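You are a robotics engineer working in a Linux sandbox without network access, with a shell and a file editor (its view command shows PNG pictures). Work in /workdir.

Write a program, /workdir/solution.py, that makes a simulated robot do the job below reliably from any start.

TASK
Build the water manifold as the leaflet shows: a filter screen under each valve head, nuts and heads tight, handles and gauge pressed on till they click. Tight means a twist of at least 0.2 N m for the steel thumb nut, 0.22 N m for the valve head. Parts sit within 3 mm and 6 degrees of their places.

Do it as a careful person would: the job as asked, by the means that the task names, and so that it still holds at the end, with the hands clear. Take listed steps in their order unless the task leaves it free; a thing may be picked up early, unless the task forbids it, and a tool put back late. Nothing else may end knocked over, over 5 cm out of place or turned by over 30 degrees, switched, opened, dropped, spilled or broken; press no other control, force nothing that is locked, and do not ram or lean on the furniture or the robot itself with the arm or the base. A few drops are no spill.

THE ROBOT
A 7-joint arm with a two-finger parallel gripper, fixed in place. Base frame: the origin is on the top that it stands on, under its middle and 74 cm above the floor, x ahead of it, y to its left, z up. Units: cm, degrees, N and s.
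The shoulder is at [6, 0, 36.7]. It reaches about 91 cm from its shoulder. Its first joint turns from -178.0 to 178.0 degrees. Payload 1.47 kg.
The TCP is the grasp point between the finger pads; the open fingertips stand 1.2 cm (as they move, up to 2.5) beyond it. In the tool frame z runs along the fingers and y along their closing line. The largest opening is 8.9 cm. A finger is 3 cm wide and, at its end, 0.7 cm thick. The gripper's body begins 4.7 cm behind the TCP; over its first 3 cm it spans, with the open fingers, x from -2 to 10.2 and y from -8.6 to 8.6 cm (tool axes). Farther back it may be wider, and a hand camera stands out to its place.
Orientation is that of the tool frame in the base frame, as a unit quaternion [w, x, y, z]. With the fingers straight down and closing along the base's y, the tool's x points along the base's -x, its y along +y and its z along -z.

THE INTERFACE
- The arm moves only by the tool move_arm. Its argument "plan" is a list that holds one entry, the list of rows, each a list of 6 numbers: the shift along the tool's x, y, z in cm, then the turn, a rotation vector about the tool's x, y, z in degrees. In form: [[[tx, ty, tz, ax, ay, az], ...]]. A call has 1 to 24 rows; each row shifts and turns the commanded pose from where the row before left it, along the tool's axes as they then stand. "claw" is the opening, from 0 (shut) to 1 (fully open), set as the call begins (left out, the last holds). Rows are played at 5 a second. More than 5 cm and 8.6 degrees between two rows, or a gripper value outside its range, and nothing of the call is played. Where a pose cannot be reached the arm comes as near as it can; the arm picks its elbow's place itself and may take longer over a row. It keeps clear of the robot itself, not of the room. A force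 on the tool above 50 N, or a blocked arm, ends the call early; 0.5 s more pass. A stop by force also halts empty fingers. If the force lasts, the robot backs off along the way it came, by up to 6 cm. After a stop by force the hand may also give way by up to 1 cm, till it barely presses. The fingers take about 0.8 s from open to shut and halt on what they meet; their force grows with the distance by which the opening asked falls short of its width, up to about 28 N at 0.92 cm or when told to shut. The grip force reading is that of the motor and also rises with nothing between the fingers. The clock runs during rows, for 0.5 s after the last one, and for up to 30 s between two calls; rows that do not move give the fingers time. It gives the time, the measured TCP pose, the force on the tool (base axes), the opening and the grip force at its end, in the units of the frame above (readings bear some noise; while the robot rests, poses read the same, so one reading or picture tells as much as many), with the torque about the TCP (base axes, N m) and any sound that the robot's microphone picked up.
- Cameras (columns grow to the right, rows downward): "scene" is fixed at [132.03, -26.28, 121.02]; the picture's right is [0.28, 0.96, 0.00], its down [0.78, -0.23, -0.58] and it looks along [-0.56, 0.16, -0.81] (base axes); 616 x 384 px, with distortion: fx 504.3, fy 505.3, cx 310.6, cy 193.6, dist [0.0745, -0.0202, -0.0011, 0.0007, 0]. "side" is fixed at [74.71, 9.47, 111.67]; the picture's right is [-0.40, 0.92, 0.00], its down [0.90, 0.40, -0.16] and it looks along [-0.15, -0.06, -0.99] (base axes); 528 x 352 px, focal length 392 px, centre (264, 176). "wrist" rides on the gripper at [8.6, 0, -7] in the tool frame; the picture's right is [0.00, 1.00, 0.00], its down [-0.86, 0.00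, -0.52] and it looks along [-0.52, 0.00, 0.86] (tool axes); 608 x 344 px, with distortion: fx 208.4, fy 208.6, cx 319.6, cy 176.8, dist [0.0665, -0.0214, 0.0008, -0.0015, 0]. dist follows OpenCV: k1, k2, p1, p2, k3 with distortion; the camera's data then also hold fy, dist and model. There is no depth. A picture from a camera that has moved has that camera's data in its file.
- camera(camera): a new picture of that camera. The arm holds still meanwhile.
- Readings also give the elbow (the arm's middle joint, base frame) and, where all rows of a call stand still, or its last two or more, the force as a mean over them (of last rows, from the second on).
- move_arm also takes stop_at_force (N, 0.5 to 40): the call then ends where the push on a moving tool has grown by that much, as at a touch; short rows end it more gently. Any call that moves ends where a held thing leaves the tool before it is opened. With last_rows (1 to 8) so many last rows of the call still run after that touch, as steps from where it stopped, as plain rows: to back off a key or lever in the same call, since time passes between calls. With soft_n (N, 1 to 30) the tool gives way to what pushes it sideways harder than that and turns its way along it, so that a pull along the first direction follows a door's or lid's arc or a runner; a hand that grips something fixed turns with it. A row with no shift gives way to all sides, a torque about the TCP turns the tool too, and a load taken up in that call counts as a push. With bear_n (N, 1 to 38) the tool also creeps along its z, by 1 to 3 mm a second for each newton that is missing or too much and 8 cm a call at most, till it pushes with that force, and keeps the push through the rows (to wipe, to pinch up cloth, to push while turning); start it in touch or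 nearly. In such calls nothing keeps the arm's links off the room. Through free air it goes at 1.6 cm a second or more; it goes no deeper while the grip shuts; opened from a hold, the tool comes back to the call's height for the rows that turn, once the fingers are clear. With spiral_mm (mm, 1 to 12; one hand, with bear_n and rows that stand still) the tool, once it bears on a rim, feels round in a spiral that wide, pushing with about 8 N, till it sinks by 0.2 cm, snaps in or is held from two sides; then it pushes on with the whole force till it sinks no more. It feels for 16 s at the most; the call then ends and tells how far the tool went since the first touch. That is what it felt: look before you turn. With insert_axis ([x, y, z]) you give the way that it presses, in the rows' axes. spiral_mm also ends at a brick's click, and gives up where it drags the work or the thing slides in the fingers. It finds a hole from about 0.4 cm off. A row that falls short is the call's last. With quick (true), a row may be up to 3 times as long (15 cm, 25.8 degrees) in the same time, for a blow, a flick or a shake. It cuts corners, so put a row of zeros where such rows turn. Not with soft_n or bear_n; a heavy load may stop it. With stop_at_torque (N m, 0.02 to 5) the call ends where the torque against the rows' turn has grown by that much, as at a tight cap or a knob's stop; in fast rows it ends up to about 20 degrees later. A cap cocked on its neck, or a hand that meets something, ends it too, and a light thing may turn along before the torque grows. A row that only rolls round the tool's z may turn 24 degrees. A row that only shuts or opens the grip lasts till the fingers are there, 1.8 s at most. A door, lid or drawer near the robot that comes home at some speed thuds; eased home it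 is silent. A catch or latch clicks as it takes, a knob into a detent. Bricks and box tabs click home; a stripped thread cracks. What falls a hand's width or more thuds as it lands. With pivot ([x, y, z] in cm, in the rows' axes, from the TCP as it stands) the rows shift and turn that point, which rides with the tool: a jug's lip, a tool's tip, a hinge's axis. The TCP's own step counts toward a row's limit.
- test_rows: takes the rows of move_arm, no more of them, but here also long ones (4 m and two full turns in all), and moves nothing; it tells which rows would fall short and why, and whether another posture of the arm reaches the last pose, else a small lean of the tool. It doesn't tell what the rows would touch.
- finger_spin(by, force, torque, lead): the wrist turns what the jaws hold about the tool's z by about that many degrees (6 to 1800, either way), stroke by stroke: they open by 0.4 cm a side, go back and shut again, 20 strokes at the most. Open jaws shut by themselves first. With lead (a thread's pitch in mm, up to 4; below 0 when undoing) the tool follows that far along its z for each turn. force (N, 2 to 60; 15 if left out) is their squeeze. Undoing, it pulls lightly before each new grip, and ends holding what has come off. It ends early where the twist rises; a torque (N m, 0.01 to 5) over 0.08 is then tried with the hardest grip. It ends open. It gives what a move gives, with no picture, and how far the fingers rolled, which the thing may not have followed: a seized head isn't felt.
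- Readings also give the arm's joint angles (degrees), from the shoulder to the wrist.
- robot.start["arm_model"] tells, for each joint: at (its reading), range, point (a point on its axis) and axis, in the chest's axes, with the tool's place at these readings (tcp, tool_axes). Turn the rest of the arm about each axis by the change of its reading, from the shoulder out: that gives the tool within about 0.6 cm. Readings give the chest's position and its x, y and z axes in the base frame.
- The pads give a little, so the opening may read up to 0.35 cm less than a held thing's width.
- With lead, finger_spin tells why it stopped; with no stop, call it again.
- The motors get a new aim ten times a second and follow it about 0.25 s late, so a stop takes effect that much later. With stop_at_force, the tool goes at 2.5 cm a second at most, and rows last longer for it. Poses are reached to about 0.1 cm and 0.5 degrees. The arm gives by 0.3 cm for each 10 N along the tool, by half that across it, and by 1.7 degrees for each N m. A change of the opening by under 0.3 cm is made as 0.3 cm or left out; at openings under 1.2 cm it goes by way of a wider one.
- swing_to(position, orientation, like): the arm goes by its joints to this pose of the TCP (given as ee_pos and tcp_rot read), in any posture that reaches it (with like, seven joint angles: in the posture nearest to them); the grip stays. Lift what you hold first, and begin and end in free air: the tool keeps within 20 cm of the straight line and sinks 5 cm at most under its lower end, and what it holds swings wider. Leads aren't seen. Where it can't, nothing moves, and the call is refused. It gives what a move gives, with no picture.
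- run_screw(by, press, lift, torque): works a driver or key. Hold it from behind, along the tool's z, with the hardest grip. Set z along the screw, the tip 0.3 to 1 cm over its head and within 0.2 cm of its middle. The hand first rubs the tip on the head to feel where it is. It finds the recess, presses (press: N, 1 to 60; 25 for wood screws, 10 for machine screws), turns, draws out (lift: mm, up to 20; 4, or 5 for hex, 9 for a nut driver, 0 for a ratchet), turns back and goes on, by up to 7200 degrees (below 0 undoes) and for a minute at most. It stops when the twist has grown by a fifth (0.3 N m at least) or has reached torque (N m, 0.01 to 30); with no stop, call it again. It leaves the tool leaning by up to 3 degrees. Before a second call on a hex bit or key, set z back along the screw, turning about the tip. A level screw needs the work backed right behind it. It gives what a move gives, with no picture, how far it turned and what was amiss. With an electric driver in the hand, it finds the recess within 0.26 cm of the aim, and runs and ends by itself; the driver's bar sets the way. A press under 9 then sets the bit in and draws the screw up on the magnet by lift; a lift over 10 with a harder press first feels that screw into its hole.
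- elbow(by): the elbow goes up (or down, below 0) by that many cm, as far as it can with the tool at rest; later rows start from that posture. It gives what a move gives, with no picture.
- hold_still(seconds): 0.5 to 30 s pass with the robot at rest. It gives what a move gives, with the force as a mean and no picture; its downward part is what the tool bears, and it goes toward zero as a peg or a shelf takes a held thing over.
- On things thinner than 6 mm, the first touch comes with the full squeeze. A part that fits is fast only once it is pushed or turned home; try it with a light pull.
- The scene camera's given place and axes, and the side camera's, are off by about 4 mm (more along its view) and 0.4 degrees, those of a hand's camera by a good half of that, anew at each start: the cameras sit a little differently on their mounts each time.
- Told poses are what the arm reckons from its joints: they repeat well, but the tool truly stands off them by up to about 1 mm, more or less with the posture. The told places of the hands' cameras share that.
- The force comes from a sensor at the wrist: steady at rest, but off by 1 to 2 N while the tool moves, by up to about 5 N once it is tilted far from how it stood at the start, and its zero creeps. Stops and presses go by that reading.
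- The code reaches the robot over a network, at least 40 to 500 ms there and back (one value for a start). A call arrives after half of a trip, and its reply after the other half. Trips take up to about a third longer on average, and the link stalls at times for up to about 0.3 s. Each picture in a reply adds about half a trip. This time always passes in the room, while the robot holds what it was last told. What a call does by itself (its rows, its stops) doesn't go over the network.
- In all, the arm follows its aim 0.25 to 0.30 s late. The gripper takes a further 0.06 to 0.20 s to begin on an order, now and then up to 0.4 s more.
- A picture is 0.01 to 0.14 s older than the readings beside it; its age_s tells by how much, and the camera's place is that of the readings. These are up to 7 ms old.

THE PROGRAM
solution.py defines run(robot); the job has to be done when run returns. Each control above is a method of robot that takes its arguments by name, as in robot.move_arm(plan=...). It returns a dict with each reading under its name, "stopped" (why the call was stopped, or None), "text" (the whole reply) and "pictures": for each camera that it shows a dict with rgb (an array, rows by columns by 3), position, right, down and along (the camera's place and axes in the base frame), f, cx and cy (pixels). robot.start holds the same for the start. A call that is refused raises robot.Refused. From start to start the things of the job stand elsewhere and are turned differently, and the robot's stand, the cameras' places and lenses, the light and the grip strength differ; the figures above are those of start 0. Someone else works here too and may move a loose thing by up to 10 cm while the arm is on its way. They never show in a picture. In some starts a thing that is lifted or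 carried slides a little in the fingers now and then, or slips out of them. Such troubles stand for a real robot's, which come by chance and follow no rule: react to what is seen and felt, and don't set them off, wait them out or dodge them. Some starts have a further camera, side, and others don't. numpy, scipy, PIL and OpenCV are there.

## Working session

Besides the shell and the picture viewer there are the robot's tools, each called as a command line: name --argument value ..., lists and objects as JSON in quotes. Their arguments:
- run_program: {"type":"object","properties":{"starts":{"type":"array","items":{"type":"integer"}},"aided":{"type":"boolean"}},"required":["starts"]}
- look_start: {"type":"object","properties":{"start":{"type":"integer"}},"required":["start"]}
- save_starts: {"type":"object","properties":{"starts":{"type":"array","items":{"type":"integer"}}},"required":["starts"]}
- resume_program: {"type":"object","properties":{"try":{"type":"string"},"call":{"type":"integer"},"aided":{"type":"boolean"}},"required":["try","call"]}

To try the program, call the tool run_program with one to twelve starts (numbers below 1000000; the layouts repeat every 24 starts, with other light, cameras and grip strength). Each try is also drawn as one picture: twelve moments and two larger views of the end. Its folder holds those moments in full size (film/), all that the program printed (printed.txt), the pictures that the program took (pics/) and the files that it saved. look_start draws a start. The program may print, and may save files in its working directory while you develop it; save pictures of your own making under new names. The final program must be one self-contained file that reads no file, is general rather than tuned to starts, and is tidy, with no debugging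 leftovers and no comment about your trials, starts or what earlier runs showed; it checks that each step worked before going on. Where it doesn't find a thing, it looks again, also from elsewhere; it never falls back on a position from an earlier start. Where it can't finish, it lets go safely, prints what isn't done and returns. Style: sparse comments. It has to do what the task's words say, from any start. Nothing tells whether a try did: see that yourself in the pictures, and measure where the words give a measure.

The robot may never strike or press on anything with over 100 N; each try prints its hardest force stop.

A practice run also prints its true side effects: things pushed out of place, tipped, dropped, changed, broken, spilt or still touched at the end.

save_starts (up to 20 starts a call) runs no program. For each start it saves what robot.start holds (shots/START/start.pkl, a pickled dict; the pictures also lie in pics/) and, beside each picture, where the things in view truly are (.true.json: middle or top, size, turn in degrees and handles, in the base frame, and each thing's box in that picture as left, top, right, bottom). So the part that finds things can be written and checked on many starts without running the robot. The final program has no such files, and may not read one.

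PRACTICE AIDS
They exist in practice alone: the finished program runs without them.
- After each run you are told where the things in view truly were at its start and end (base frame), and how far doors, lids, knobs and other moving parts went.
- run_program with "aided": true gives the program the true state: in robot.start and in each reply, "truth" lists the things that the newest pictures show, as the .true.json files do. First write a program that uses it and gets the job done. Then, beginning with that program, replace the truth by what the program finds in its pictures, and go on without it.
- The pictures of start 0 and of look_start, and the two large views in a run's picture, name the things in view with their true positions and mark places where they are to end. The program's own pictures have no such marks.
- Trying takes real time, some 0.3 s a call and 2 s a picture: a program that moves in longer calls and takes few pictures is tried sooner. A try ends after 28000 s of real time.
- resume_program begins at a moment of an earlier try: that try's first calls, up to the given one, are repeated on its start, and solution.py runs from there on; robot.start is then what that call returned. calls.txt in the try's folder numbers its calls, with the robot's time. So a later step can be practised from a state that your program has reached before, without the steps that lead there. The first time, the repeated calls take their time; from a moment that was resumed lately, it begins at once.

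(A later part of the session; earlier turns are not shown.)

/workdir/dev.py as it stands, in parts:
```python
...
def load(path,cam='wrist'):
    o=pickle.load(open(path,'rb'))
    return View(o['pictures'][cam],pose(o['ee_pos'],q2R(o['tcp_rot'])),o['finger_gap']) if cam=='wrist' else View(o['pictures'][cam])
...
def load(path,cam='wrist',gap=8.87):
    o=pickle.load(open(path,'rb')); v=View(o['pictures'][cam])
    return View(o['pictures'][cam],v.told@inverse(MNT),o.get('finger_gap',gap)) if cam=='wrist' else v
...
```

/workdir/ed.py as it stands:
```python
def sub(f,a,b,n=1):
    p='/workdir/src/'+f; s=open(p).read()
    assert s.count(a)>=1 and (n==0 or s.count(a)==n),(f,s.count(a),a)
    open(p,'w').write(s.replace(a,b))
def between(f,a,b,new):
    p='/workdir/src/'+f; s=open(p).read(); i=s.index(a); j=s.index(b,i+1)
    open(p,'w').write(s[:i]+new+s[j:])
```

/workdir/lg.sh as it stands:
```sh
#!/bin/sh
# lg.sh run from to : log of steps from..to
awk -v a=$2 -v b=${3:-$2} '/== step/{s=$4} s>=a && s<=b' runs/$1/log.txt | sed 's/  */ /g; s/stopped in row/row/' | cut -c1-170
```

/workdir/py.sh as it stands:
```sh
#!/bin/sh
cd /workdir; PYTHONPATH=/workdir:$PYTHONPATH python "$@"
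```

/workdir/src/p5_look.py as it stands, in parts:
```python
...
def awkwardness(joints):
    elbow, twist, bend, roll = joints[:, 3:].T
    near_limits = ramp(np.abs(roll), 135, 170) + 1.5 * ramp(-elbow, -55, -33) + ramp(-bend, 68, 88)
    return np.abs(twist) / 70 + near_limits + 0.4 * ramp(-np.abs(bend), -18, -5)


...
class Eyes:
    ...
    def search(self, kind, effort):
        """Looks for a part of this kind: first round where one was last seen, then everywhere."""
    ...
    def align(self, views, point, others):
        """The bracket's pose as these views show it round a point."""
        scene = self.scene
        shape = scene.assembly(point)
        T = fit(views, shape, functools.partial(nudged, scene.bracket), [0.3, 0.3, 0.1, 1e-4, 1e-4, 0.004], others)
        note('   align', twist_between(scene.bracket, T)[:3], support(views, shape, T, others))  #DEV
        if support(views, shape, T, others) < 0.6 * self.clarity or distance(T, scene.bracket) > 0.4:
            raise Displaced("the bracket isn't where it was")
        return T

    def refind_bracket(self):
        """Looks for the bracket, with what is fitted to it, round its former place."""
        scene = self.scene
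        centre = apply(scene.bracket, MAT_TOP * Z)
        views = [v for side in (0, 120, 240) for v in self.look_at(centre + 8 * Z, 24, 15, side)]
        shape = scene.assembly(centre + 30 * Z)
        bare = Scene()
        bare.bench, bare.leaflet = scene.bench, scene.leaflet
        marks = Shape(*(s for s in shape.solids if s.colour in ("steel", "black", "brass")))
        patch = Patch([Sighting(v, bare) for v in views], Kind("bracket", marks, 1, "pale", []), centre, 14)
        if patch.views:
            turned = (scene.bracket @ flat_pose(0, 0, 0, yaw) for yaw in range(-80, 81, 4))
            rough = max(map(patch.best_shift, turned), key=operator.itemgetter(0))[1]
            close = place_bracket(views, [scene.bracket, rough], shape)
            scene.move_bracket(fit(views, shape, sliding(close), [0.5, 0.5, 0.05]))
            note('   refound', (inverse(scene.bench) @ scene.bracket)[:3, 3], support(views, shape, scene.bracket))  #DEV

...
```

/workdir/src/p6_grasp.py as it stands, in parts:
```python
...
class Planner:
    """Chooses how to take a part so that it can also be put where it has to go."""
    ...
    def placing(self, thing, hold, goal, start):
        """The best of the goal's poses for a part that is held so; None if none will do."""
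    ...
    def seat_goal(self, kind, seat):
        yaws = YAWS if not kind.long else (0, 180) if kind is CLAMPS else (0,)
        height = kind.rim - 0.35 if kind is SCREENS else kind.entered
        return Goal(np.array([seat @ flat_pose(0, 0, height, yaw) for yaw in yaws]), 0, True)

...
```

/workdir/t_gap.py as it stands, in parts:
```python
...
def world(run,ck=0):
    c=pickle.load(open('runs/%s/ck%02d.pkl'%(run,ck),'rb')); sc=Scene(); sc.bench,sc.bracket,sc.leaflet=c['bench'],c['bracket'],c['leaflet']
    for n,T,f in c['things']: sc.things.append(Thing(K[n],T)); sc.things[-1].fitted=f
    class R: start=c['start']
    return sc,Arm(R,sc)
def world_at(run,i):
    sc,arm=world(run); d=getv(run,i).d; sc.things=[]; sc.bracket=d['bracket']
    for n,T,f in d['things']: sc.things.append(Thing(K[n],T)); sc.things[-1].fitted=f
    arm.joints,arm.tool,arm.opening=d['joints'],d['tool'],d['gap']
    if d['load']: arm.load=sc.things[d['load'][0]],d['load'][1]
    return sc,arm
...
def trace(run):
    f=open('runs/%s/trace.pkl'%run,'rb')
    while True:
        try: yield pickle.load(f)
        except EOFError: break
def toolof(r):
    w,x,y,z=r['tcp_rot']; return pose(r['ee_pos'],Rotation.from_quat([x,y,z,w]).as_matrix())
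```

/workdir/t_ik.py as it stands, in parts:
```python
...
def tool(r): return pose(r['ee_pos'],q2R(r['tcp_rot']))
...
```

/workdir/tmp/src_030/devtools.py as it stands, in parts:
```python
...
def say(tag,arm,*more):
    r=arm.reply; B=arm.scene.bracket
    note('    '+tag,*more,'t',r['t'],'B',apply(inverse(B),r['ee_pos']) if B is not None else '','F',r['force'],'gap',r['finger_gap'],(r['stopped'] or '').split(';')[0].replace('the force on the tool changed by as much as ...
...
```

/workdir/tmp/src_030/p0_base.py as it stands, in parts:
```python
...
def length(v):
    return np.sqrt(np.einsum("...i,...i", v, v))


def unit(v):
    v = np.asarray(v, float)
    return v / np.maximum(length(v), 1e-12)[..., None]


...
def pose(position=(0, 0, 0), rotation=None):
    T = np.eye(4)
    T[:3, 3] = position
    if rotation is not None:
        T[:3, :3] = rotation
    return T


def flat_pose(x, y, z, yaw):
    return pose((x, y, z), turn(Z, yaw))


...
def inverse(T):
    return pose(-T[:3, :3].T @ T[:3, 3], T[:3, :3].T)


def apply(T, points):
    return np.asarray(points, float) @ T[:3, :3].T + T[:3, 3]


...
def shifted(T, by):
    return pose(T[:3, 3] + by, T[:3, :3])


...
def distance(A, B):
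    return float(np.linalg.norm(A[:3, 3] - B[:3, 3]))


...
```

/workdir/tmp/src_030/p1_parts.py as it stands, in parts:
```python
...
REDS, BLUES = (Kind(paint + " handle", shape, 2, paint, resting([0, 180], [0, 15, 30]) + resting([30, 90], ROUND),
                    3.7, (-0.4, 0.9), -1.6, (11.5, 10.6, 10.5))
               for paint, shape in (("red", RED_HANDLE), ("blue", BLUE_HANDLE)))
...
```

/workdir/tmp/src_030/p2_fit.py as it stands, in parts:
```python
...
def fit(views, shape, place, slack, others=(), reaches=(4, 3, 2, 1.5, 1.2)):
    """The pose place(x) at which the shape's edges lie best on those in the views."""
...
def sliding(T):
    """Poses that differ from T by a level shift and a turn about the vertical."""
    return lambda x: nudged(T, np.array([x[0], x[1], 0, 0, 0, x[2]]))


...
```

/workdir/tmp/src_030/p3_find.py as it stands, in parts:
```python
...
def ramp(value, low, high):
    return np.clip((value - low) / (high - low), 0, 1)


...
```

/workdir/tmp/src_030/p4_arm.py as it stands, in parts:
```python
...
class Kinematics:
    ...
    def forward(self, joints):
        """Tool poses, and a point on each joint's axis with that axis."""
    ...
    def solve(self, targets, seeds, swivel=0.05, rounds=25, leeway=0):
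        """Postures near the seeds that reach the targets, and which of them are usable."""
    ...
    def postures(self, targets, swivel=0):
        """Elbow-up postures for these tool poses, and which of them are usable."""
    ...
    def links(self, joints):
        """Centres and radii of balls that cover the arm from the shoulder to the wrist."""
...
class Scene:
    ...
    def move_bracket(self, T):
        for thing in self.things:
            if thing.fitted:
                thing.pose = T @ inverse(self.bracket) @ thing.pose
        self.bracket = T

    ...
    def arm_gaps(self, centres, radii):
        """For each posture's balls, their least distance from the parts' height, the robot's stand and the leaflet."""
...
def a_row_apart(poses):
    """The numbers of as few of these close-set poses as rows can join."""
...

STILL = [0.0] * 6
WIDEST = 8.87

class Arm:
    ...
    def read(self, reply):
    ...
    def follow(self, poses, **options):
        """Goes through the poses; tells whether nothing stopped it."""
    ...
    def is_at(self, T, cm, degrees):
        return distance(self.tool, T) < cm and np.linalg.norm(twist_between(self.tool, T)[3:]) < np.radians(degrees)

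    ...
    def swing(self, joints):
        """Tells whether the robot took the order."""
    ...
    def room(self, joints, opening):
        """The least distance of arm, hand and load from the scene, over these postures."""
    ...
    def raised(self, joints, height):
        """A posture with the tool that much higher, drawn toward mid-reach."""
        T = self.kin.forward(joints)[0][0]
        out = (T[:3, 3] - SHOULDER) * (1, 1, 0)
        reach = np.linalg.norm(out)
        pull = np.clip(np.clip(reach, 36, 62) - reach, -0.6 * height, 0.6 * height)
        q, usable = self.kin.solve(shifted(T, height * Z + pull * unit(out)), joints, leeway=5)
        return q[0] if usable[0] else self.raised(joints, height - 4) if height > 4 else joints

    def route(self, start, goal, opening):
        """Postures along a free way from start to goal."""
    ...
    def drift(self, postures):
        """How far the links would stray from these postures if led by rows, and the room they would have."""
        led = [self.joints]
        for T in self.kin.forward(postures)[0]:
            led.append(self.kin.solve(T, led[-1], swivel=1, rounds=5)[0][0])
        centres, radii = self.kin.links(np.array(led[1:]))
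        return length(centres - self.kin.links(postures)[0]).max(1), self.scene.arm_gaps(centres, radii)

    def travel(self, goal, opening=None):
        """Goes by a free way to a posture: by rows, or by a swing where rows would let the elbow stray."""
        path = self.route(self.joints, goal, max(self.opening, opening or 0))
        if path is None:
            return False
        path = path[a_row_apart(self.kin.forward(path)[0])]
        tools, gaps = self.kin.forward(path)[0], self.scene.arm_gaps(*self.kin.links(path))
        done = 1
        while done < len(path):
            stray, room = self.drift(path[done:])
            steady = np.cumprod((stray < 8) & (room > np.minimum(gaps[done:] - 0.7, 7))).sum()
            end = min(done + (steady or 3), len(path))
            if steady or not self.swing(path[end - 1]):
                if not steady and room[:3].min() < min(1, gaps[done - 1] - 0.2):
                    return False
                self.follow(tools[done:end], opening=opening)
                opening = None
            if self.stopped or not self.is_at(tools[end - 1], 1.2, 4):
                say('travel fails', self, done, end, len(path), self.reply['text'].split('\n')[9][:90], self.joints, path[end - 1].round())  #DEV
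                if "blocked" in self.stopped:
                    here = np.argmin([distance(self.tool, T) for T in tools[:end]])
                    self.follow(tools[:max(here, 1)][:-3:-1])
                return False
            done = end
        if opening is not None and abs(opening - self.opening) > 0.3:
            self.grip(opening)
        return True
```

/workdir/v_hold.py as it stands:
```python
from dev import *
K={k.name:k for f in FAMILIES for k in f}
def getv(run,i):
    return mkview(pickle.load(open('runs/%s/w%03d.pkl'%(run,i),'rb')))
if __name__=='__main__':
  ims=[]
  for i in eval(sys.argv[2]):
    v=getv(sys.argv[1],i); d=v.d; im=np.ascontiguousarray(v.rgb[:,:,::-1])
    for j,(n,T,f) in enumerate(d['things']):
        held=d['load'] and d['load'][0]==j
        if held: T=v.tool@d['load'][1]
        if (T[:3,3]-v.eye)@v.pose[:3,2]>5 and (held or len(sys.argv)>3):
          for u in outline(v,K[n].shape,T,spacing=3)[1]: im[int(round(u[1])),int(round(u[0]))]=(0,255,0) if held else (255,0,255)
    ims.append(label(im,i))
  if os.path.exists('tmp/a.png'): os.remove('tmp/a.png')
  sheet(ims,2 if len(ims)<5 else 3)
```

View /workdir/tmp/a.png

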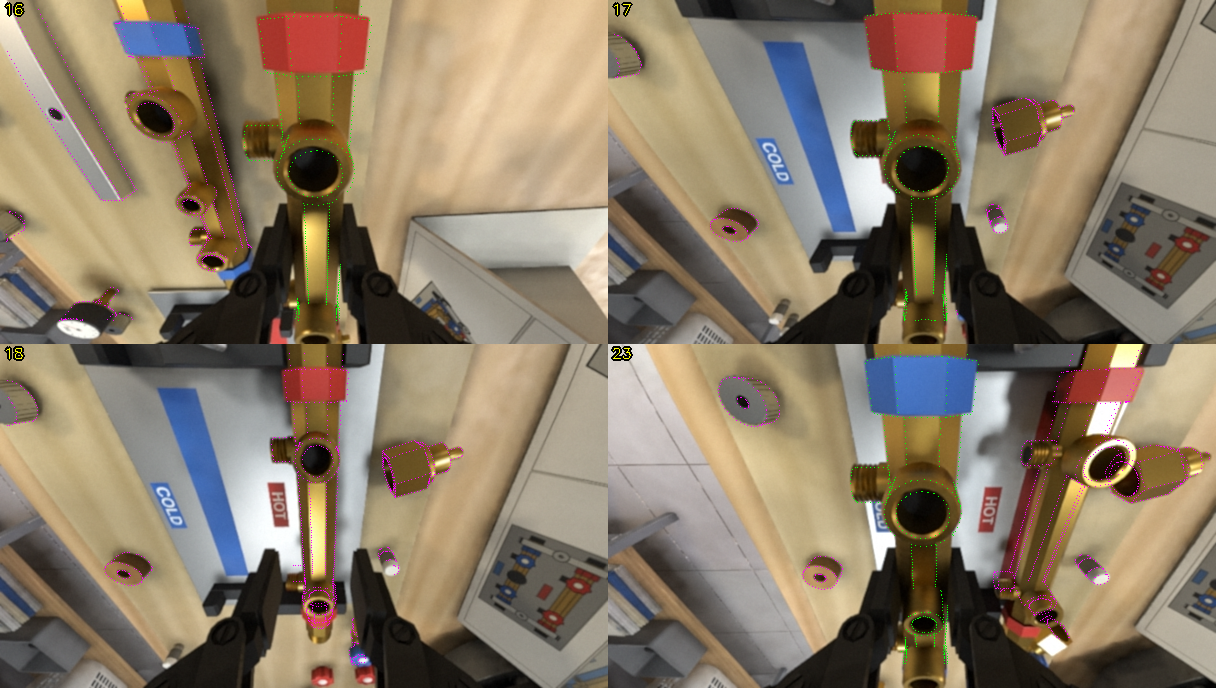

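```bash
cd /workdir && cat > tmp/e.py <<'E'
from t_gap import *
import re
np.set_printoptions(precision=1)
for p in sorted(glob.glob('runs/*/trace.pkl')):
    run=p.split('/')[1]
    if not os.path.exists('runs/%s/ck00.pkl'%run): continue
    sc,arm=world(run); low=[]
    for n,name,k,r in trace(run):
        if 'ee_pos' not in r: continue
        g=sc.arm_gaps(*arm.kin.links(np.array(r['joint angles'])))[0]
        m=re.search(r'.*leant.*',r['text'])
        if m: print(run,n,name,r['t'],m.group(0),np.array(r['joint angles']),'%.1f'%g)
        elif g<0: low.append((n,round(g,1)))
    if low: print('   ',run,'low',len(low),sorted(low,key=lambda l:l[1])[:4])
run='032_start127'; sc,arm=world_at(run,76)
for n,name,k,r in trace(run):
    if 'ee_pos' in r and 229<n<236: print(n,name,len(k.get('plan',[[]])[0]),r['t'],r['ee_pos'],r['joint angles'])
    if n==234: print(arm.kin.postures(toolof(r)), sc.arm_gaps(*arm.kin.links(arm.kin.postures(toolof(r))[0])))
A=[]
for p in sorted(glob.glob('runs/0[23]*/log.txt')):
    s=open(p).read(); m=re.search(r'calibrated \[(.*)\]',s)
    if not m: continue
    c=np.mean(list(map(float,m.group(1).split())))
    for m in re.finditer(r'(\d+) +align \[(.*)\] (\S+)',s): A.append((round(float(m.group(3))/c,2),p.split('/')[1],int(m.group(1)),round(float(length(np.array(list(map(float,m.group(2).split()))))),2)))
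print(len(A),np.percentile([a[0] for a in A],[1,5,50])*100); print([a for a in sorted(A) if a[0]<.68 and a[1]!='032_start126'])
E
./py.sh tmp/e.py | sed 's/np.float64//g'
```

```text
028_start76 175 move_arm 576.1 the forearm leant on something, up to 43 N [-128.6   -9.9   -5.6  120.6   -7.5  108.6  123.8] 5.7
028_start76 180 move_arm 598.2 the wrist leant on something, up to 14 N [-112.3    1.6  -34.8  148.2   -0.6   82.9  144.9] 5.6
029_start72 40 move_arm 115.4 the forearm leant on something, up to 20 N [-70.7  54.5  32.5  98.7  21.9  39.  -34.5] -4.0
    029_start72 low 5 [(80, (-4.7)), (81, (-4.6)), (41, (-3.9)), (82, (-3.6))]
029_start81 46 move_arm 110.6 the forearm leant on something, up to 13 N [-130.8   58.8   46.   111.4   20.8   20.6  -28.5] -4.7
029_start81 184 move_arm 387.5 the forearm leant on something, up to 5 N [-147.    77.3   61.7  124.1   -4.4   -4.5  -25.1] -4.6
    029_start81 low 14 [(47, (-4.6)), (185, (-4.5)), (186, (-4.4)), (187, (-4.4))]
032_start127 236 move_arm 793.4 the forearm leant on something, up to 17 N [-11.7  50.9 -43.7 140.4 -83.7 -70.1   3. ] -5.0
    032_start127 low 2 [(234, (-4.1)), (237, (-0.3))]
230 move_arm 7 776.6 [39.85, -15.53, 9.83] [-50.6, 22.3, 19.4, 131.8, 7.4, 46.7, -124.4]
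232 move_arm 10 780.4 [36.34, -12.25, 9.93] [-32.4, 7.0, 7.5, 169.8, -5.7, -13.2, -142.7]
234 move_arm 15 791.4 [38.34, -13.23, 9.35] [-10.2, 48.8, -45.6, 141.0, -85.5, -69.6, 4.8]
(array([[ -36.1,   12.9,    0.2,  151.7,   84.5,   35.8, -153.8]]), array([ True])) [9.3]Traceback (most recent call last):
  File "/workdir/tmp/e.py", line 23, in <module>
    c=np.mean(list(map(float,m.group(1).split())))
              ~~~~^^^^^^^^^^^^^^^^^^^^^^^^^^^^^^^
ValueError: could not convert string to float: '0.67,'
```

```bash
cd /workdir && cat > tmp/e.py <<'E'
from t_gap import *
import re
np.set_printoptions(precision=0)
out=[]
for p in sorted(glob.glob('runs/028*/trace.pkl')+glob.glob('runs/03[02]*/trace.pkl'))[int(sys.argv[1])::2]:
    run=p.split('/')[1]
    sc,arm=world(run); prev=None
    for n,name,k,r in trace(run):
        if 'ee_pos' not in r: continue
        if name=='move_arm' and prev and len(k['plan'][0])>3 and set(k)<={'plan','claw'} and not r['stopped'] and np.abs(np.array(r['joint angles'])-prev['joint angles']).max()>15:
            T=toolof(prev); q=[np.array(prev['joint angles'])]
            for row in k['plan'][0]:
                T=T@pose(row[:3],cv2.Rodrigues(np.radians(row[3:]))[0]); q.append(arm.kin.solve(T,q[-1],swivel=1,rounds=5)[0][0])
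            q=np.array(q); a=np.array(r['joint angles']); e=length(arm.kin.links(q[-1])[0]-arm.kin.links(a)[0]).max()
            near=np.abs(q[:,5])<12
            out.append((e,np.abs(q[:,5]).min(),np.ptp(q[:,4]),np.abs(np.diff(q[:,4]))[near[1:]|near[:-1]].max(initial=0),run,n,q[0],q[-1],a))
        prev=r
pickle.dump(out,open('tmp/mis%s.pkl'%sys.argv[1],'wb'))
E
(./py.sh tmp/e.py 0 & ./py.sh tmp/e.py 1; wait); cat > tmp/e2.py <<'E'
import pickle,numpy as np,glob,re
np.set_printoptions(precision=0,suppress=True,linewidth=200)
o=pickle.load(open('tmp/mis0.pkl','rb'))+pickle.load(open('tmp/mis1.pkl','rb'))
print(len(o),'near singular',sum(x[1]<12 for x in o),'with j5 step>3',sum(x[3]>3 for x in o),'>6',sum(x[3]>6 for x in o))
for x in sorted(o,key=lambda x:-x[0])[:22]: print('%.1f j6min %.0f j5 %.0f step %.0f'%x[:4],*x[4:])
A=[]
for p in sorted(glob.glob('runs/02[4-9]*/log.txt')+glob.glob('runs/03*/log.txt')):
    s=open(p).read(); m=re.search(r'calibrated \[(.*)\]',s)
    if not m: continue
    c=np.mean(list(map(float,m.group(1).replace(',',' ').split())))
    for m in re.finditer(r'(\d+) +align \[(.*)\] (\S+)',s): A.append((round(float(m.group(3))/float(c),2),p.split('/')[1][1:].replace('_start','_'),int(m.group(1)),round(float(np.linalg.norm(list(map(float,m.group(2).split())))),2)))
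print(len(A),np.percentile([a[0] for a in A],[1,5,50])*100); print(*[a for a in sorted(A) if a[0]<.68 and a[1]!='32_126'])
E
python tmp/e2.py
```

```text
5125 near singular 1037 with j5 step>3 704 >6 239
21.9 j6min 0 j5 91 step 16 032_start127 234 [ -32.    7.    8.  170.   -6.  -13. -143.] [ -27.   13.   -9.  152.   85.   38. -155.] [-10.  49. -46. 141. -86. -70.   5.]
18.0 j6min 10 j5 33 step 13 032_start127 175 [  8.  40. -23.  97.   8.  84. -14.] [ 16.   6. -26. 173. -20. -15.  11.] [ 90.  26. -73. 161. 106.  19. -82.]
17.9 j6min 1 j5 60 step 51 030_start100 291 [ -2.  16.   5. 130.  -2.  34. -13.] [-18.   5.  -9. 171. -35. -14.   9.] [-111.   32.   74.  162. -104.   20.   59.]
17.6 j6min 4 j5 22 step 18 032_start131 268 [  20.    2.   -6.  161.    2.   18. -169.] [ -3.   7.  13. 172.  -5. -13.  -5.] [  32.   10.   -5.  154.  118.   -2. -110.]
17.5 j6min 5 j5 41 step 29 032_start125 514 [ -5.   4. -18. 144.   2.  32.  20.] [ 56.   7. -35. 174.   6. -15.  15.] [  -3.    8.    5.  157. -117.    1.  118.]
15.9 j6min 2 j5 49 step 13 032_start126 778 [60. 44.  1. 95. -0. 81.  1.] [ 22.  17.  45. 162.  34. -21. -64.] [  81.   14.  -10.  144.  133.    0. -155.]
14.7 j6min 3 j5 56 step 44 032_start124 261 [  3.  14.   0. 131.  -0.  35.   0.] [-23.   5.  -2. 172. -32. -13.   7.] [-107.   26.   70.  161. -103.   14.   60.]
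13.3 j6min 1 j5 43 step 30 032_start129 557 [-53.  31.  48. 163.  63. -26. -59.] [  0.   2.  -6. 171.  36.  -1. -29.] [ -62.   21.   62.  155.  110.  -21. -102.]
10.9 j6min 1 j5 61 step 52 028_start51 524 [ 81.  17. -32. 165. -46. -21.  38.] [131.  -6. -73. 164.  -3.   3. -65.] [ 45.  -2.  23. 162.  38.   5. -96.]
10.7 j6min 5 j5 16 step 10 032_start120 220 [  5.  32. -20. 106.  14.  52.  -6.] [  2.   8.  10. 168.  -1. -13. -18.] [-32.  16.  59. 161.  68. -17. -77.]
10.6 j6min 4 j5 70 step 43 030_start100 238 [ 51.  -9. -48. 159. -14.  27.  13.] [ 48.  14.  -8. 169.  10. -26.  34.] [ 94.  30. -66. 165. -47. -32.  86.]
10.5 j6min 4 j5 67 step 28 032_start123 482 [ 10.  19.  12. 160. -70.   4. 109.] [-26.   1.  63. 170.  -3.  11.  58.] [-55.  18.  78. 165. -58.  21.  96.]
9.3 j6min 0 j5 38 step 31 028_start71 323 [22. 52.  9. 87. -6. 94.  4.] [ 44.  11. -14. 168.  -1. -22.  35.] [ 85.  27. -67. 162. -55. -31.  85.]
8.6 j6min 5 j5 13 step 8 028_start48 244 [  3.  32. -17. 105.  12.  52.  -5.] [  1.   8.  12. 168.   0. -13. -19.] [-29.  14.  54. 163.  56. -16. -65.]
8.2 j6min 43 j5 37 step 0 030_start49 411 [  4.   8.  -6. 166.  40.  43. -91.] [ 49.  12. -10. 156.   3.  52. 145.] [ 31.  11.  -7. 160.  16.  49.  60.]
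7.6 j6min 3 j5 14 step 9 028_start58 214 [ 20.  27. -12. 114.  10.  41.  61.] [-15.   9.  28. 169.   9. -14. -29.] [-37.  17.  60. 164.  56. -19. -68.]
7.5 j6min 2 j5 51 step 9 030_start67 267 [ 30.  69.  17.  57. -24. 109.  -6.] [  6.  27.  35. 162.  25. -47. -21.] [ 42.  22.  -4. 164.   7. -43.   1.]
7.3 j6min 8 j5 38 step 23 028_start59 324 [ 62.  32. -19. 130. -26.  59. 115.] [  7.   7.   0. 172. -14. -13.   2.] [-31.  10.  52. 170.  37. -14. -38.]
7.0 j6min 0 j5 11 step 9 028_start51 444 [  7.  31. -10. 108.   7.  43.  24.] [  8.   8.   8. 171.   2. -17. -17.] [-28.  15.  56. 168.  47. -20. -54.]
6.8 j6min 1 j5 53 step 42 032_start123 561 [ 61.  14.  -8. 168. -23. -19.  17.] [ 108.   -3.  -44.  162.   27.    6. -115.] [  57.   -1.    8.  161.   35.    8. -122.]
6.2 j6min 1 j5 23 step 8 030_start66 329 [-28.  13. -27. 138.  11.  30.  20.] [ -1.   7. -14. 171.  -2. -14.  19.] [ 30.  12. -55. 168. -44. -17.  52.]
6.1 j6min 1 j5 11 step 6 030_start67 392 [36. 50.  9. 87. -7. 89.  3.] [ 57.  12. -18. 160. -19. -12.  -4.] [ 66.  15. -36. 155. -56. -13.  28.]
2236 [59. 76. 85.]
(0.14, '27_52', 23, 0.21) (0.14, '27_57', 148, 0.17) (0.18, '27_57', 25, 0.22) (0.24, '27_57', 196, 0.21) (0.33, '27_57', 241, 0.16) (0.35, '24_4', 103, 0.29) (0.37, '24_4', 115, 0.4) (0.38, '24_4', 107, 0.4) (0.38, '24_4', 111, 0.4) (0.38, '24_4', 119, 0.41) (0.38, '24_4', 123, 0.43) (0.38, '24_4', 127, 0.41) (0.38, '24_4', 131, 0.4) (0.38, '24_4', 135, 0.41) (0.65, '32_128', 44, 0.11) (0.67, '32_128', 45, 0.1)
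```

```bash
cd /workdir && cat > tmp/e.py <<'E'
from t_gap import *
np.set_printoptions(precision=1)
sc,arm=world_at('032_start123',146); pl=Planner(arm,sc)
p=pl.placing(*arm.load,pl.seat_goal(REDS,sc.bracket@flat_pose(-5.5,4.4,0,0)),arm.joints)
s,g=arm.joints,p.joints; print(s,g,p.cost,arm.room(s,3.55),arm.room(g,3.55),arm.route(s,g,3.55) is None, arm.tool[:3,3]); print(inverse(sc.bracket)@sc.leaflet)
middle=(s+g)/2
for detour in [[]] + [[np.r_[middle[0], 10, 0, 105, q[4:6], middle[6]]] for q in (middle, np.r_[[0] * 5, 65])]:
  for rise,fall in ((0, 0), (0, 5), (5, 0), (6, 6), (12, 12), (20, 20), (30, 30)):
    stops=[s,arm.raised(s,rise),*detour,arm.raised(g,fall),g]
    print(rise,fall,np.array([arm.room(np.linspace(a,b,30),3.55) for a,b in zip(stops,stops[1:])]),arm.kin.forward(np.array(stops[1:-1]))[0][:,:3,3].ravel())
E
./py.sh tmp/e.py; ./lg.sh 032_start123 15 | head -20
```

```text
[-55.2  17.6  78.1 165.  -57.5  20.7  95.7] [ -9.6  17.4  -0.  122.   -0.   40.6  38.3] 0.5298272891258619 5.005097331858736 6.979999957511217 True [26.9 16.4  8.9]
[[ 1.  -0.   0.   0.8]
 [ 0.   1.  -0.  20.8]
 [-0.   0.   1.   0.1]
 [ 0.   0.   0.   1. ]]
0 0 [ 5.  -0.6  7. ] [27.  16.4  8.9 54.9 -8.2 17.4]
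0 5 [ 5.  -0.5  7. ] [27.  16.4  8.9 54.9 -8.2 22.4]
5 0 [-4.6 -4.6  7. ] [29.3 18.2 13.9 54.9 -8.2 17.4]
6 6 [-5.6 -5.6  7. ] [29.8 18.6 14.9 54.9 -8.2 23.4]
12 12 [-6.8 -7.   7. ] [32.7 20.8 20.9 54.9 -8.2 29.4]
20 20 [-6.7 -6.7  7. ] [34.4 22.2 28.9 54.9 -8.2 37.4]
30 30 [-6.7 -6.7  7. ] [34.4 22.2 34.9 54.9 -8.2 47.4]
0 0 [ 5.  -0.1  7.   7. ] [ 27.   16.4   8.9  59.4 -37.3  41.8  54.9  -8.2  17.4]
0 5 [ 5.  -0.1  9.3  7. ] [ 27.   16.4   8.9  59.4 -37.3  41.8  54.9  -8.2  22.4]
5 0 [-4.6 -4.6  7.   7. ] [ 29.3  18.2  13.9  59.4 -37.3  41.8  54.9  -8.2  17.4]
6 6 [-5.6 -5.6  9.3  7. ] [ 29.8  18.6  14.9  59.4 -37.3  41.8  54.9  -8.2  23.4]
12 12 [-6.8 -6.8  9.3  7. ] [ 32.7  20.8  20.9  59.4 -37.3  41.8  54.9  -8.2  29.4]
20 20 [-6.7 -6.7  9.3  7. ] [ 34.4  22.2  28.9  59.4 -37.3  41.8  54.9  -8.2  37.4]
30 30 [-6.7 -6.7  9.3  7. ] [ 34.4  22.2  34.9  59.4 -37.3  41.8  54.9  -8.2  47.4]
0 0 [ 5.  -0.4  7.   7. ] [ 27.   16.4   8.9  50.1 -27.9  32.5  54.9  -8.2  17.4]
0 5 [ 5.  -0.4  9.3  7. ] [ 27.   16.4   8.9  50.1 -27.9  32.5  54.9  -8.2  22.4]
5 0 [-4.6 -4.6  7.   7. ] [ 29.3  18.2  13.9  50.1 -27.9  32.5  54.9  -8.2  17.4]
6 6 [-5.6 -5.6  9.3  7. ] [ 29.8  18.6  14.9  50.1 -27.9  32.5  54.9  -8.2  23.4]
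12 12 [-6.8 -6.8  9.3  7. ] [ 32.7  20.8  20.9  50.1 -27.9  32.5  54.9  -8.2  29.4]
20 20 [-6.7 -6.7  9.3  7. ] [ 34.4  22.2  28.9  50.1 -27.9  32.5  54.9  -8.2  37.4]
30 30 [-6.7 -6.7  9.3  7. ] [ 34.4  22.2  34.9  50.1 -27.9  32.5  54.9  -8.2  47.4]
142 == step 15 red handle (-5.5, 4.4) call 472 t 1594.9 wall 2253 cpu 130 mem 337 things 20
144 inspect red handle 2 0.83 0.56 red handle 
144 plan 0.99 final tilt 0.0 open 6.1 at [31.47 8.55 2.12] 0.0
145 recheck [0. 0.01 0. ] 0.49 
145 lower -0.06 [-0.03 0.03] t 1616.4 B [31.52 8.55 3.94] F [0.1, -1.0, 0.4] gap 6.08 
145 shut t 1618.3 B [31.5 8.58 3.94] F [0.3, -0.8, 0.2] gap 3.55 
145 lifted t 1620.9 B [31.52 8.57 8.95] F [-0.1, -0.8, 0.0] gap 3.55 
146 hold False slip [-0.02 0.02] 0.9 sup 0.51 0.03 px 0.19 true 
146 TROUBLE the arm didn't get to its place t 1620.9 B [31.52 8.57 8.95] F [-0.1, -0.8, 0.0] gap 3.55 
146 carried t 1635.7 B [21.51 -4.06 9.01] F [0.1, -1.1, 0.1] gap 3.55 
147 hold False slip [-0.02 0.06] 0.66 sup 0.54 0.03 px 0.64 true 
147 lower 0.0 [ 0.01 -0.07] t 1640.7 B [21.46 -3.99 3.94] F [-0.1, -1.0, 1.0] gap 3.55 row 11: touch
147 released t 1642.4 B [21.46 -3.99 3.94] F [0.3, -0.8, 0.3] gap 5.09 
150 align [-0.07 -0.01 -0.05] 0.55
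150 examine red handle 3 0.11 [ 0.05 0.03 10.97] 0.0 
152 inspect red handle 2 0.65 0.53 red handle 
152 plan 0.65 final tilt 0.0 open 6.1 at [21.45 -3.99 2.12] 0.0
153 recheck [ 0.02 -0.05 0. ] 0.53 
153 lower 0.01 [0.1 0.08] t 1681.9 B [21.4 -4.11 4.01] F [0.4, -1.0, 0.1] gap 6.08 
153 shut t 1683.7 B [21.39 -4.1 4.01] F [0.3, -0.9, 0.3] gap 3.55 
```

```bash
cd /workdir && rm -rf tmp/src_032 && cp -r src tmp/src_032 && cat > tmp/e3.py <<'E'
from ed import *
sub('p4_arm.py','''        q, usable = self.kin.solve(shifted(T, height * Z + pull * unit(out)), joints, leeway=5)
''','''        swivel = 0.05 + ramp(abs(joints[2]), 20, 45)
        q, usable = self.kin.solve(shifted(T, height * Z + pull * unit(out)), joints, swivel, leeway=5)
''')
between('p4_arm.py','    def travel(self','        if opening is not None and abs(opening','''    def travel(self, goal, opening=None, retries=2):
        """Goes by a free way to a posture: by rows, or by a swing where rows would let the elbow stray."""
        path = self.route(self.joints, goal, max(self.opening, opening or 0))
        if path is None:
            return False
        path = path[a_row_apart(self.kin.forward(path)[0])]
        tools, (centres, radii) = self.kin.forward(path)[0], self.kin.links(path)
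        gaps, done = self.scene.arm_gaps(centres, radii), 1
        while done < len(path):
            stray, room = self.drift(path[done:])
            steady = leading((stray < 8) & (room > np.minimum(gaps[done:] - 0.7, 7)))
            end = min(done + (steady or 3), done + leading(foreseeable(path[done - 1:])) + 3, len(path))
            if steady or not self.swing(path[end - 1]):
                if not steady and room[:3].min() < min(1, gaps[done - 1] - 0.2):
                    return False
                self.follow(tools[done:end], opening=opening)
                opening = None
            if self.stopped or not self.is_at(tools[end - 1], 1.2, 4):
                say('travel fails', self, done, end, len(path), self.reply['text'].split('\\n')[9][:90], self.joints, path[end - 1].round())  #DEV
                if "blocked" in self.stopped:
                    here = np.argmin([distance(self.tool, T) for T in tools[:end]])
                    self.follow(tools[:max(here, 1)][:-3:-1])
                return False
            done, links = end, self.kin.links(self.joints)[0]
            cramped = self.scene.arm_gaps(links, radii)[0] < min(gaps[done - 1] - 1.5, 6)
            if cramped or done < len(path) and length(links - centres[done - 1]).max() > 11:
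                say('rerouting', self, done, len(path), cramped, self.joints, path[done - 1].round())  #DEV
                return retries > 0 and self.travel(goal, opening, retries - 1)
''')
sub('p4_arm.py','''STILL = [0.0] * 6
''','''def leading(flags):
    return int(np.cumprod(flags).sum())


def foreseeable(postures):
    """For each step between postures: false where a folded elbow or a straight wrist lets the robot pick another."""
    elbow, twist, bend = postures[:, 3:6].T
    straight_wrist = np.minimum(np.abs(bend[1:]), np.abs(bend[:-1])) < 12
    return (np.maximum(elbow[1:], elbow[:-1]) < 163) & ~(straight_wrist & (np.abs(np.diff(twist)) > 4))


STILL = [0.0] * 6
''')
sub('p5_look.py','''    return np.abs(twist) / 70 + near_limits + 0.4 * ramp(-np.abs(bend), -18, -5)
''','''    return np.abs(twist) / 70 + near_limits + 1.5 * ramp(elbow, 155, 172) + 0.4 * ramp(-np.abs(bend), -18, -5)
''')
sub('p5_look.py','0.6 * self.clarity','0.5 * self.clarity')
sub('p5_look.py','''            scene.move_bracket(fit(views, shape, sliding(close), [0.5, 0.5, 0.05]))
''','''            found = fit(views, shape, sliding(close), [0.5, 0.5, 0.05])
            if distance(found, scene.bracket) < 0.15:
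                self.clarity *= 0.85
            scene.move_bracket(found)
''')
E
./py.sh tmp/e3.py; ./py.sh tmp/e.py | sed -n '1p;6,12p'; (sh t2.sh t_plan.py 9.5) > tmp/plan_after2.txt 2>&1; diff <(sed 's/ [0-9]*s / /' tmp/plan_after.txt) <(sed 's/ [0-9]*s / /' tmp/plan_after2.txt)
```

```text
[-55.2  17.6  78.1 165.  -57.5  20.7  95.7] [ -9.6  17.4  -0.  122.   -0.   40.6  38.3] 0.5298272891258619 5.005097331858736 6.979999957511217 False [26.9 16.4  8.9]
0 0 [ 5.  -0.6  7. ] [27.  16.4  8.9 54.9 -8.2 17.4]
0 5 [ 5.  -0.5  7. ] [27.  16.4  8.9 54.9 -8.2 22.4]
5 0 [ 5.  -0.6  7. ] [29.3 18.2 13.9 54.9 -8.2 17.4]
6 6 [5.  0.7 7. ] [29.8 18.6 14.9 54.9 -8.2 23.4]
12 12 [5.  5.3 7. ] [32.7 20.8 20.9 54.9 -8.2 29.4]
20 20 [5.  9.2 7. ] [34.4 22.2 28.9 54.9 -8.2 37.4]
30 30 [5.  8.9 7. ] [34.4 22.2 38.9 54.9 -8.2 47.4]
3c3
< 4 26 valve head r21 t90 c2.4 g90 tilt8/7 roll0 op1.6 | valve head r32 t90 c1.2 g90 tilt0/0 roll-0 op2.4
---
> 4 26 valve head r21 t90 c3.4 g90 tilt15/15 roll0 op2.4 | valve head r32 t90 c1.4 g90 tilt0/0 roll-0 op2.4
9c9
< 16 25 valve head r29 t90 c1.4 g90 tilt0/0 roll-0 op2.4 | valve head r53 t127 c0.8 g90 tilt7/30 roll-0 op2.4
---
> 16 25 valve head r29 t90 c2.0 g90 tilt15/0 roll-15 op2.4 | valve head r53 t127 c0.8 g90 tilt7/30 roll-0 op2.4
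13,14c13,14
< 1 25 valve head r15 t130 c15.9 g90 tilt23/45 roll23 op1.6
< 3 25 valve head r55 t132 c1.1 g90 tilt4/38 roll-0 op2.4
---
> 1 25 valve head r15 t130 c12.9 g112 tilt50/68 roll-11 op2.4
> 3 25 valve head r55 t132 c1.2 g90 tilt4/38 roll-0 op2.4
18c18
< 11 23 valve head r20 t90 c2.6 g90 tilt15/15 roll0 op2.4
---
> 11 23 valve head r20 t90 c3.5 g90 tilt15/15 roll0 op2.4
22c22
< 19 25 valve head r32 t90 c1.7 g90 tilt0/0 roll0 op2.4 | valve head r37 t110 c3.1 g90 tilt3/23 roll0 op2.4
---
> 19 25 valve head r32 t90 c1.7 g90 tilt0/0 roll0 op2.4 | valve head r37 t110 c3.5 g90 tilt3/22 roll0 op2.4
25,28d24
< 
< real	5m32.256s
< user	10m42.766s
< sys	0m8.798s
```

```bash
cd /workdir && ./lg.sh 032_start122 6 8 | grep -E "step|inspect|plan|TROUBLE|search" | head -20; cat > tmp/e.py <<'E'
from t_gap import *
sc,arm=world('032_start122',8); print(inverse(sc.bracket)@sc.leaflet)
for t in sc.things:
    if not t.fitted: print(t.kind.name,apply(inverse(sc.leaflet),t.pose[:3,3]),t.pose[:3,3])
E
./py.sh tmp/e.py; ls runs/032_start122/w*.pkl | wc -l; python - <<'E'
import cv2,numpy as np
a=cv2.imread('/workdir/runs/032_start122/pics/000_scene.png'); cv2.imwrite('/workdir/tmp/b.png',cv2.resize(a,None,fx=2,fy=2,interpolation=cv2.INTER_CUBIC))
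E
```

```text
 62 == step 6 filter screen (5.5, 4.4) call 202 t 736.9 wall 1134 cpu 86 mem 280 things 17
 66 inspect filter screen 4 0.0 0.23 filter screen 
 66 TROUBLE the filter screen can't be gripped where it lies t 752.9 B [12.99 -0.31 13.93] F [0.2, -0.2, -0.2] gap 8.88 
 68 inspect filter screen 2 0.43 0.67 filter screen 
 68 plan 0.82 final tilt 0.0 open 3.9 at [ 28.69 -12.37 2.5 ] 0.0
 72 == step 7 filter screen (-5.5, 4.4) call 227 t 793.3 wall 1185 cpu 96 mem 280 things 17
 74 inspect filter screen 2 0.37 0.67 filter screen 
 74 plan 4.74 final tilt 37.5 open 3.9 at [ 43.11 -18.02 1.3 ] 0.0
 78 == step 8 filter screen (5.5, -4.4) call 246 t 829.6 wall 1216 cpu 100 mem 280 things 18
 80 inspect filter screen 2 0 0 None None
 82 inspect filter screen 2 0.0 0.43 filter screen 
 82 TROUBLE the filter screen can't be gripped where it lies t 844.5 B [13.95 -3.86 9.25] F [-0.1, 0.1, -0.4] gap 8.88 
 84 inspect filter screen 2 0 0 None None
 84 search filter screen 0
 89 inspect filter screen 2 0 0 None None
 89 search filter screen 1
106 search filter screen 2
117 search filter screen 3
130 inspect filter screen 2 0 0 None None
130 TROUBLE the filter screen can't be looked at t 1001.3 B [-2.09 17.76 17.8 ] F [0.0, 0.3, -0.5] gap 8.88 
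[[ 1.   0.2  0.  28.2]
 [-0.2  1.  -0.   1.9]
 [-0.   0.   1.  -0. ]
 [ 0.   0.   0.   1. ]]
gauge [-36.4 -27.4   3.2] [48.1 17.2  3.2]
red handle [-9.4 -3.8  2.2] [28.7 47.3  2.1]
blue handle [17.4 -6.4  0.8] [35.2 73.5  0.8]
valve head [ 9.5 -3.9  2.7] [31.5 66.   2.7]
valve head [-10.5 -24.7   1.4] [49.2 43.3  1.4]
valve head [ -3.6 -19.6   2.8] [45.2 50.8  2.8]
valve head [  2.3 -20.9   2. ] [47.3 56.4  2. ]
ring [-17.5 -20.5   1.9] [44.  36.9  1.9]
filter screen [-14.6  -9.3   2. ] [33.4 41.4  2. ]
filter screen [17.6 -5.6  0.8] [34.4 73.8  0.7]
131
```

View /workdir/tmp/b.png

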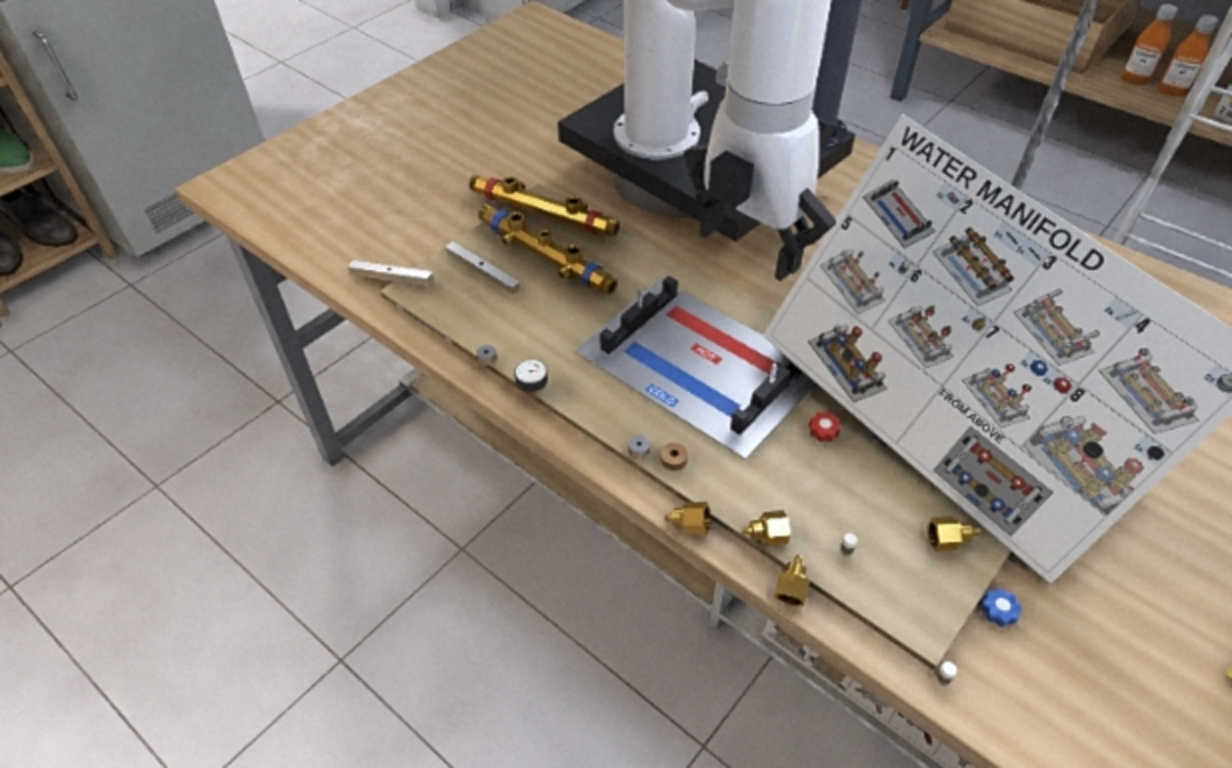

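```bash
cd /workdir && cat > tmp/e2.py <<'E'
import numpy as np,glob,re,collections
A=collections.defaultdict(list)
for p in sorted(glob.glob('runs/02[3-9]*/log.txt')+glob.glob('runs/03*/log.txt')):
    L=open(p).read().split('\n')
    for i,l in enumerate(L):
        m=re.match(r' *(\d+) +inspect (.*?) (\d) ([-\d.]+) ([\d.]+) (\w+ ?\w*)',l)
        if m and float(m.group(5))>=.22:
            nxt=next((x for x in L[i+1:] if 'TROUBLE' in x or 'lifted' in x or 'inspect' in x),'')
            A[m.group(2)].append((float(m.group(4)),float(m.group(5)),p.split('/')[1][1:].replace('_start','_'),int(m.group(1)),'ok' if 'lifted' in nxt else nxt.split('TROUBLE')[-1][:45] if 'TROUBLE' in nxt else 'other'))
for k,v in A.items(): print(k,len(v),np.median([x[0] for x in v]),*sorted(v)[:5])
E
python tmp/e2.py
```

```text
hot bar 63 11.96 (3.04, 0.4, '28_58', 16, 'ok') (3.73, 0.43, '30_65', 28, 'ok') (4.9, 0.44, '29_81', 14, 'ok') (5.04, 0.44, '24_13', 14, 'ok') (5.59, 0.44, '30_67', 16, 'ok')
cold bar 82 8.59 (0.08, 0.45, '27_57', 92, 'ok') (0.73, 0.46, '29_72', 43, 'ok') (2.04, 0.53, '29_72', 36, 'ok') (2.83, 0.48, '30_53', 26, 'ok') (3.25, 0.52, '29_72', 48, 'ok')
clamp bar 136 7.155 (0.89, 0.54, '30_68', 29, 'ok') (2.24, 0.58, '28_48', 35, " the clamp bar can't be gripped where it lies") (2.32, 0.51, '30_64', 32, 'ok') (2.49, 0.45, '28_58', 46, 'ok') (2.73, 0.53, '32_128', 53, 'ok')
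thumb nut 131 1.3 (0.12, 0.31, '32_128', 75, 'ok') (0.12, 0.35, '24_5', 48, 'ok') (0.15, 0.39, '28_62', 61, 'ok') (0.16, 0.36, '24_5', 55, 'ok') (0.18, 0.4, '30_53', 68, 'ok')
filter screen 197 0.33 (0.0, 0.23, '32_122', 66, " the filter screen can't be gripped where it ") (0.0, 0.43, '32_122', 82, " the filter screen can't be gripped where it ") (0.07, 0.51, '30_100', 80, 'ok') (0.09, 0.47, '30_100', 94, 'ok') (0.09, 0.48, '30_65', 93, 'ok')
valve head 443 0.61 (0.17, 0.45, '24_5', 131, 'ok') (0.19, 0.34, '28_58', 141, 'ok') (0.2, 0.36, '30_67', 90, 'ok') (0.2, 0.36, '32_128', 134, 'ok') (0.2, 0.43, '23_16', 151, 'ok')
red handle 96 0.695 (0.28, 0.4, '28_58', 215, ' the red handle slipped out of the fingers t ') (0.29, 0.4, '28_58', 223, 'ok') (0.32, 0.41, '24_13', 158, 'ok') (0.32, 0.41, '30_67', 166, 'ok') (0.33, 0.42, '24_13', 149, 'ok')
blue handle 98 0.66 (0.24, 0.45, '28_48', 172, 'ok') (0.3, 0.43, '32_128', 203, 'ok') (0.31, 0.43, '30_67', 184, 'ok') (0.32, 0.42, '28_58', 241, 'ok') (0.34, 0.41, '30_64', 179, 'ok')
gauge 48 4.27 (0.52, 0.44, '28_58', 248, 'ok') (1.06, 0.47, '32_128', 210, 'ok') (1.1, 0.47, '23_18', 305, 'ok') (1.1, 0.61, '28_51', 167, 'ok') (1.23, 0.51, '30_65', 193, 'ok')
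```

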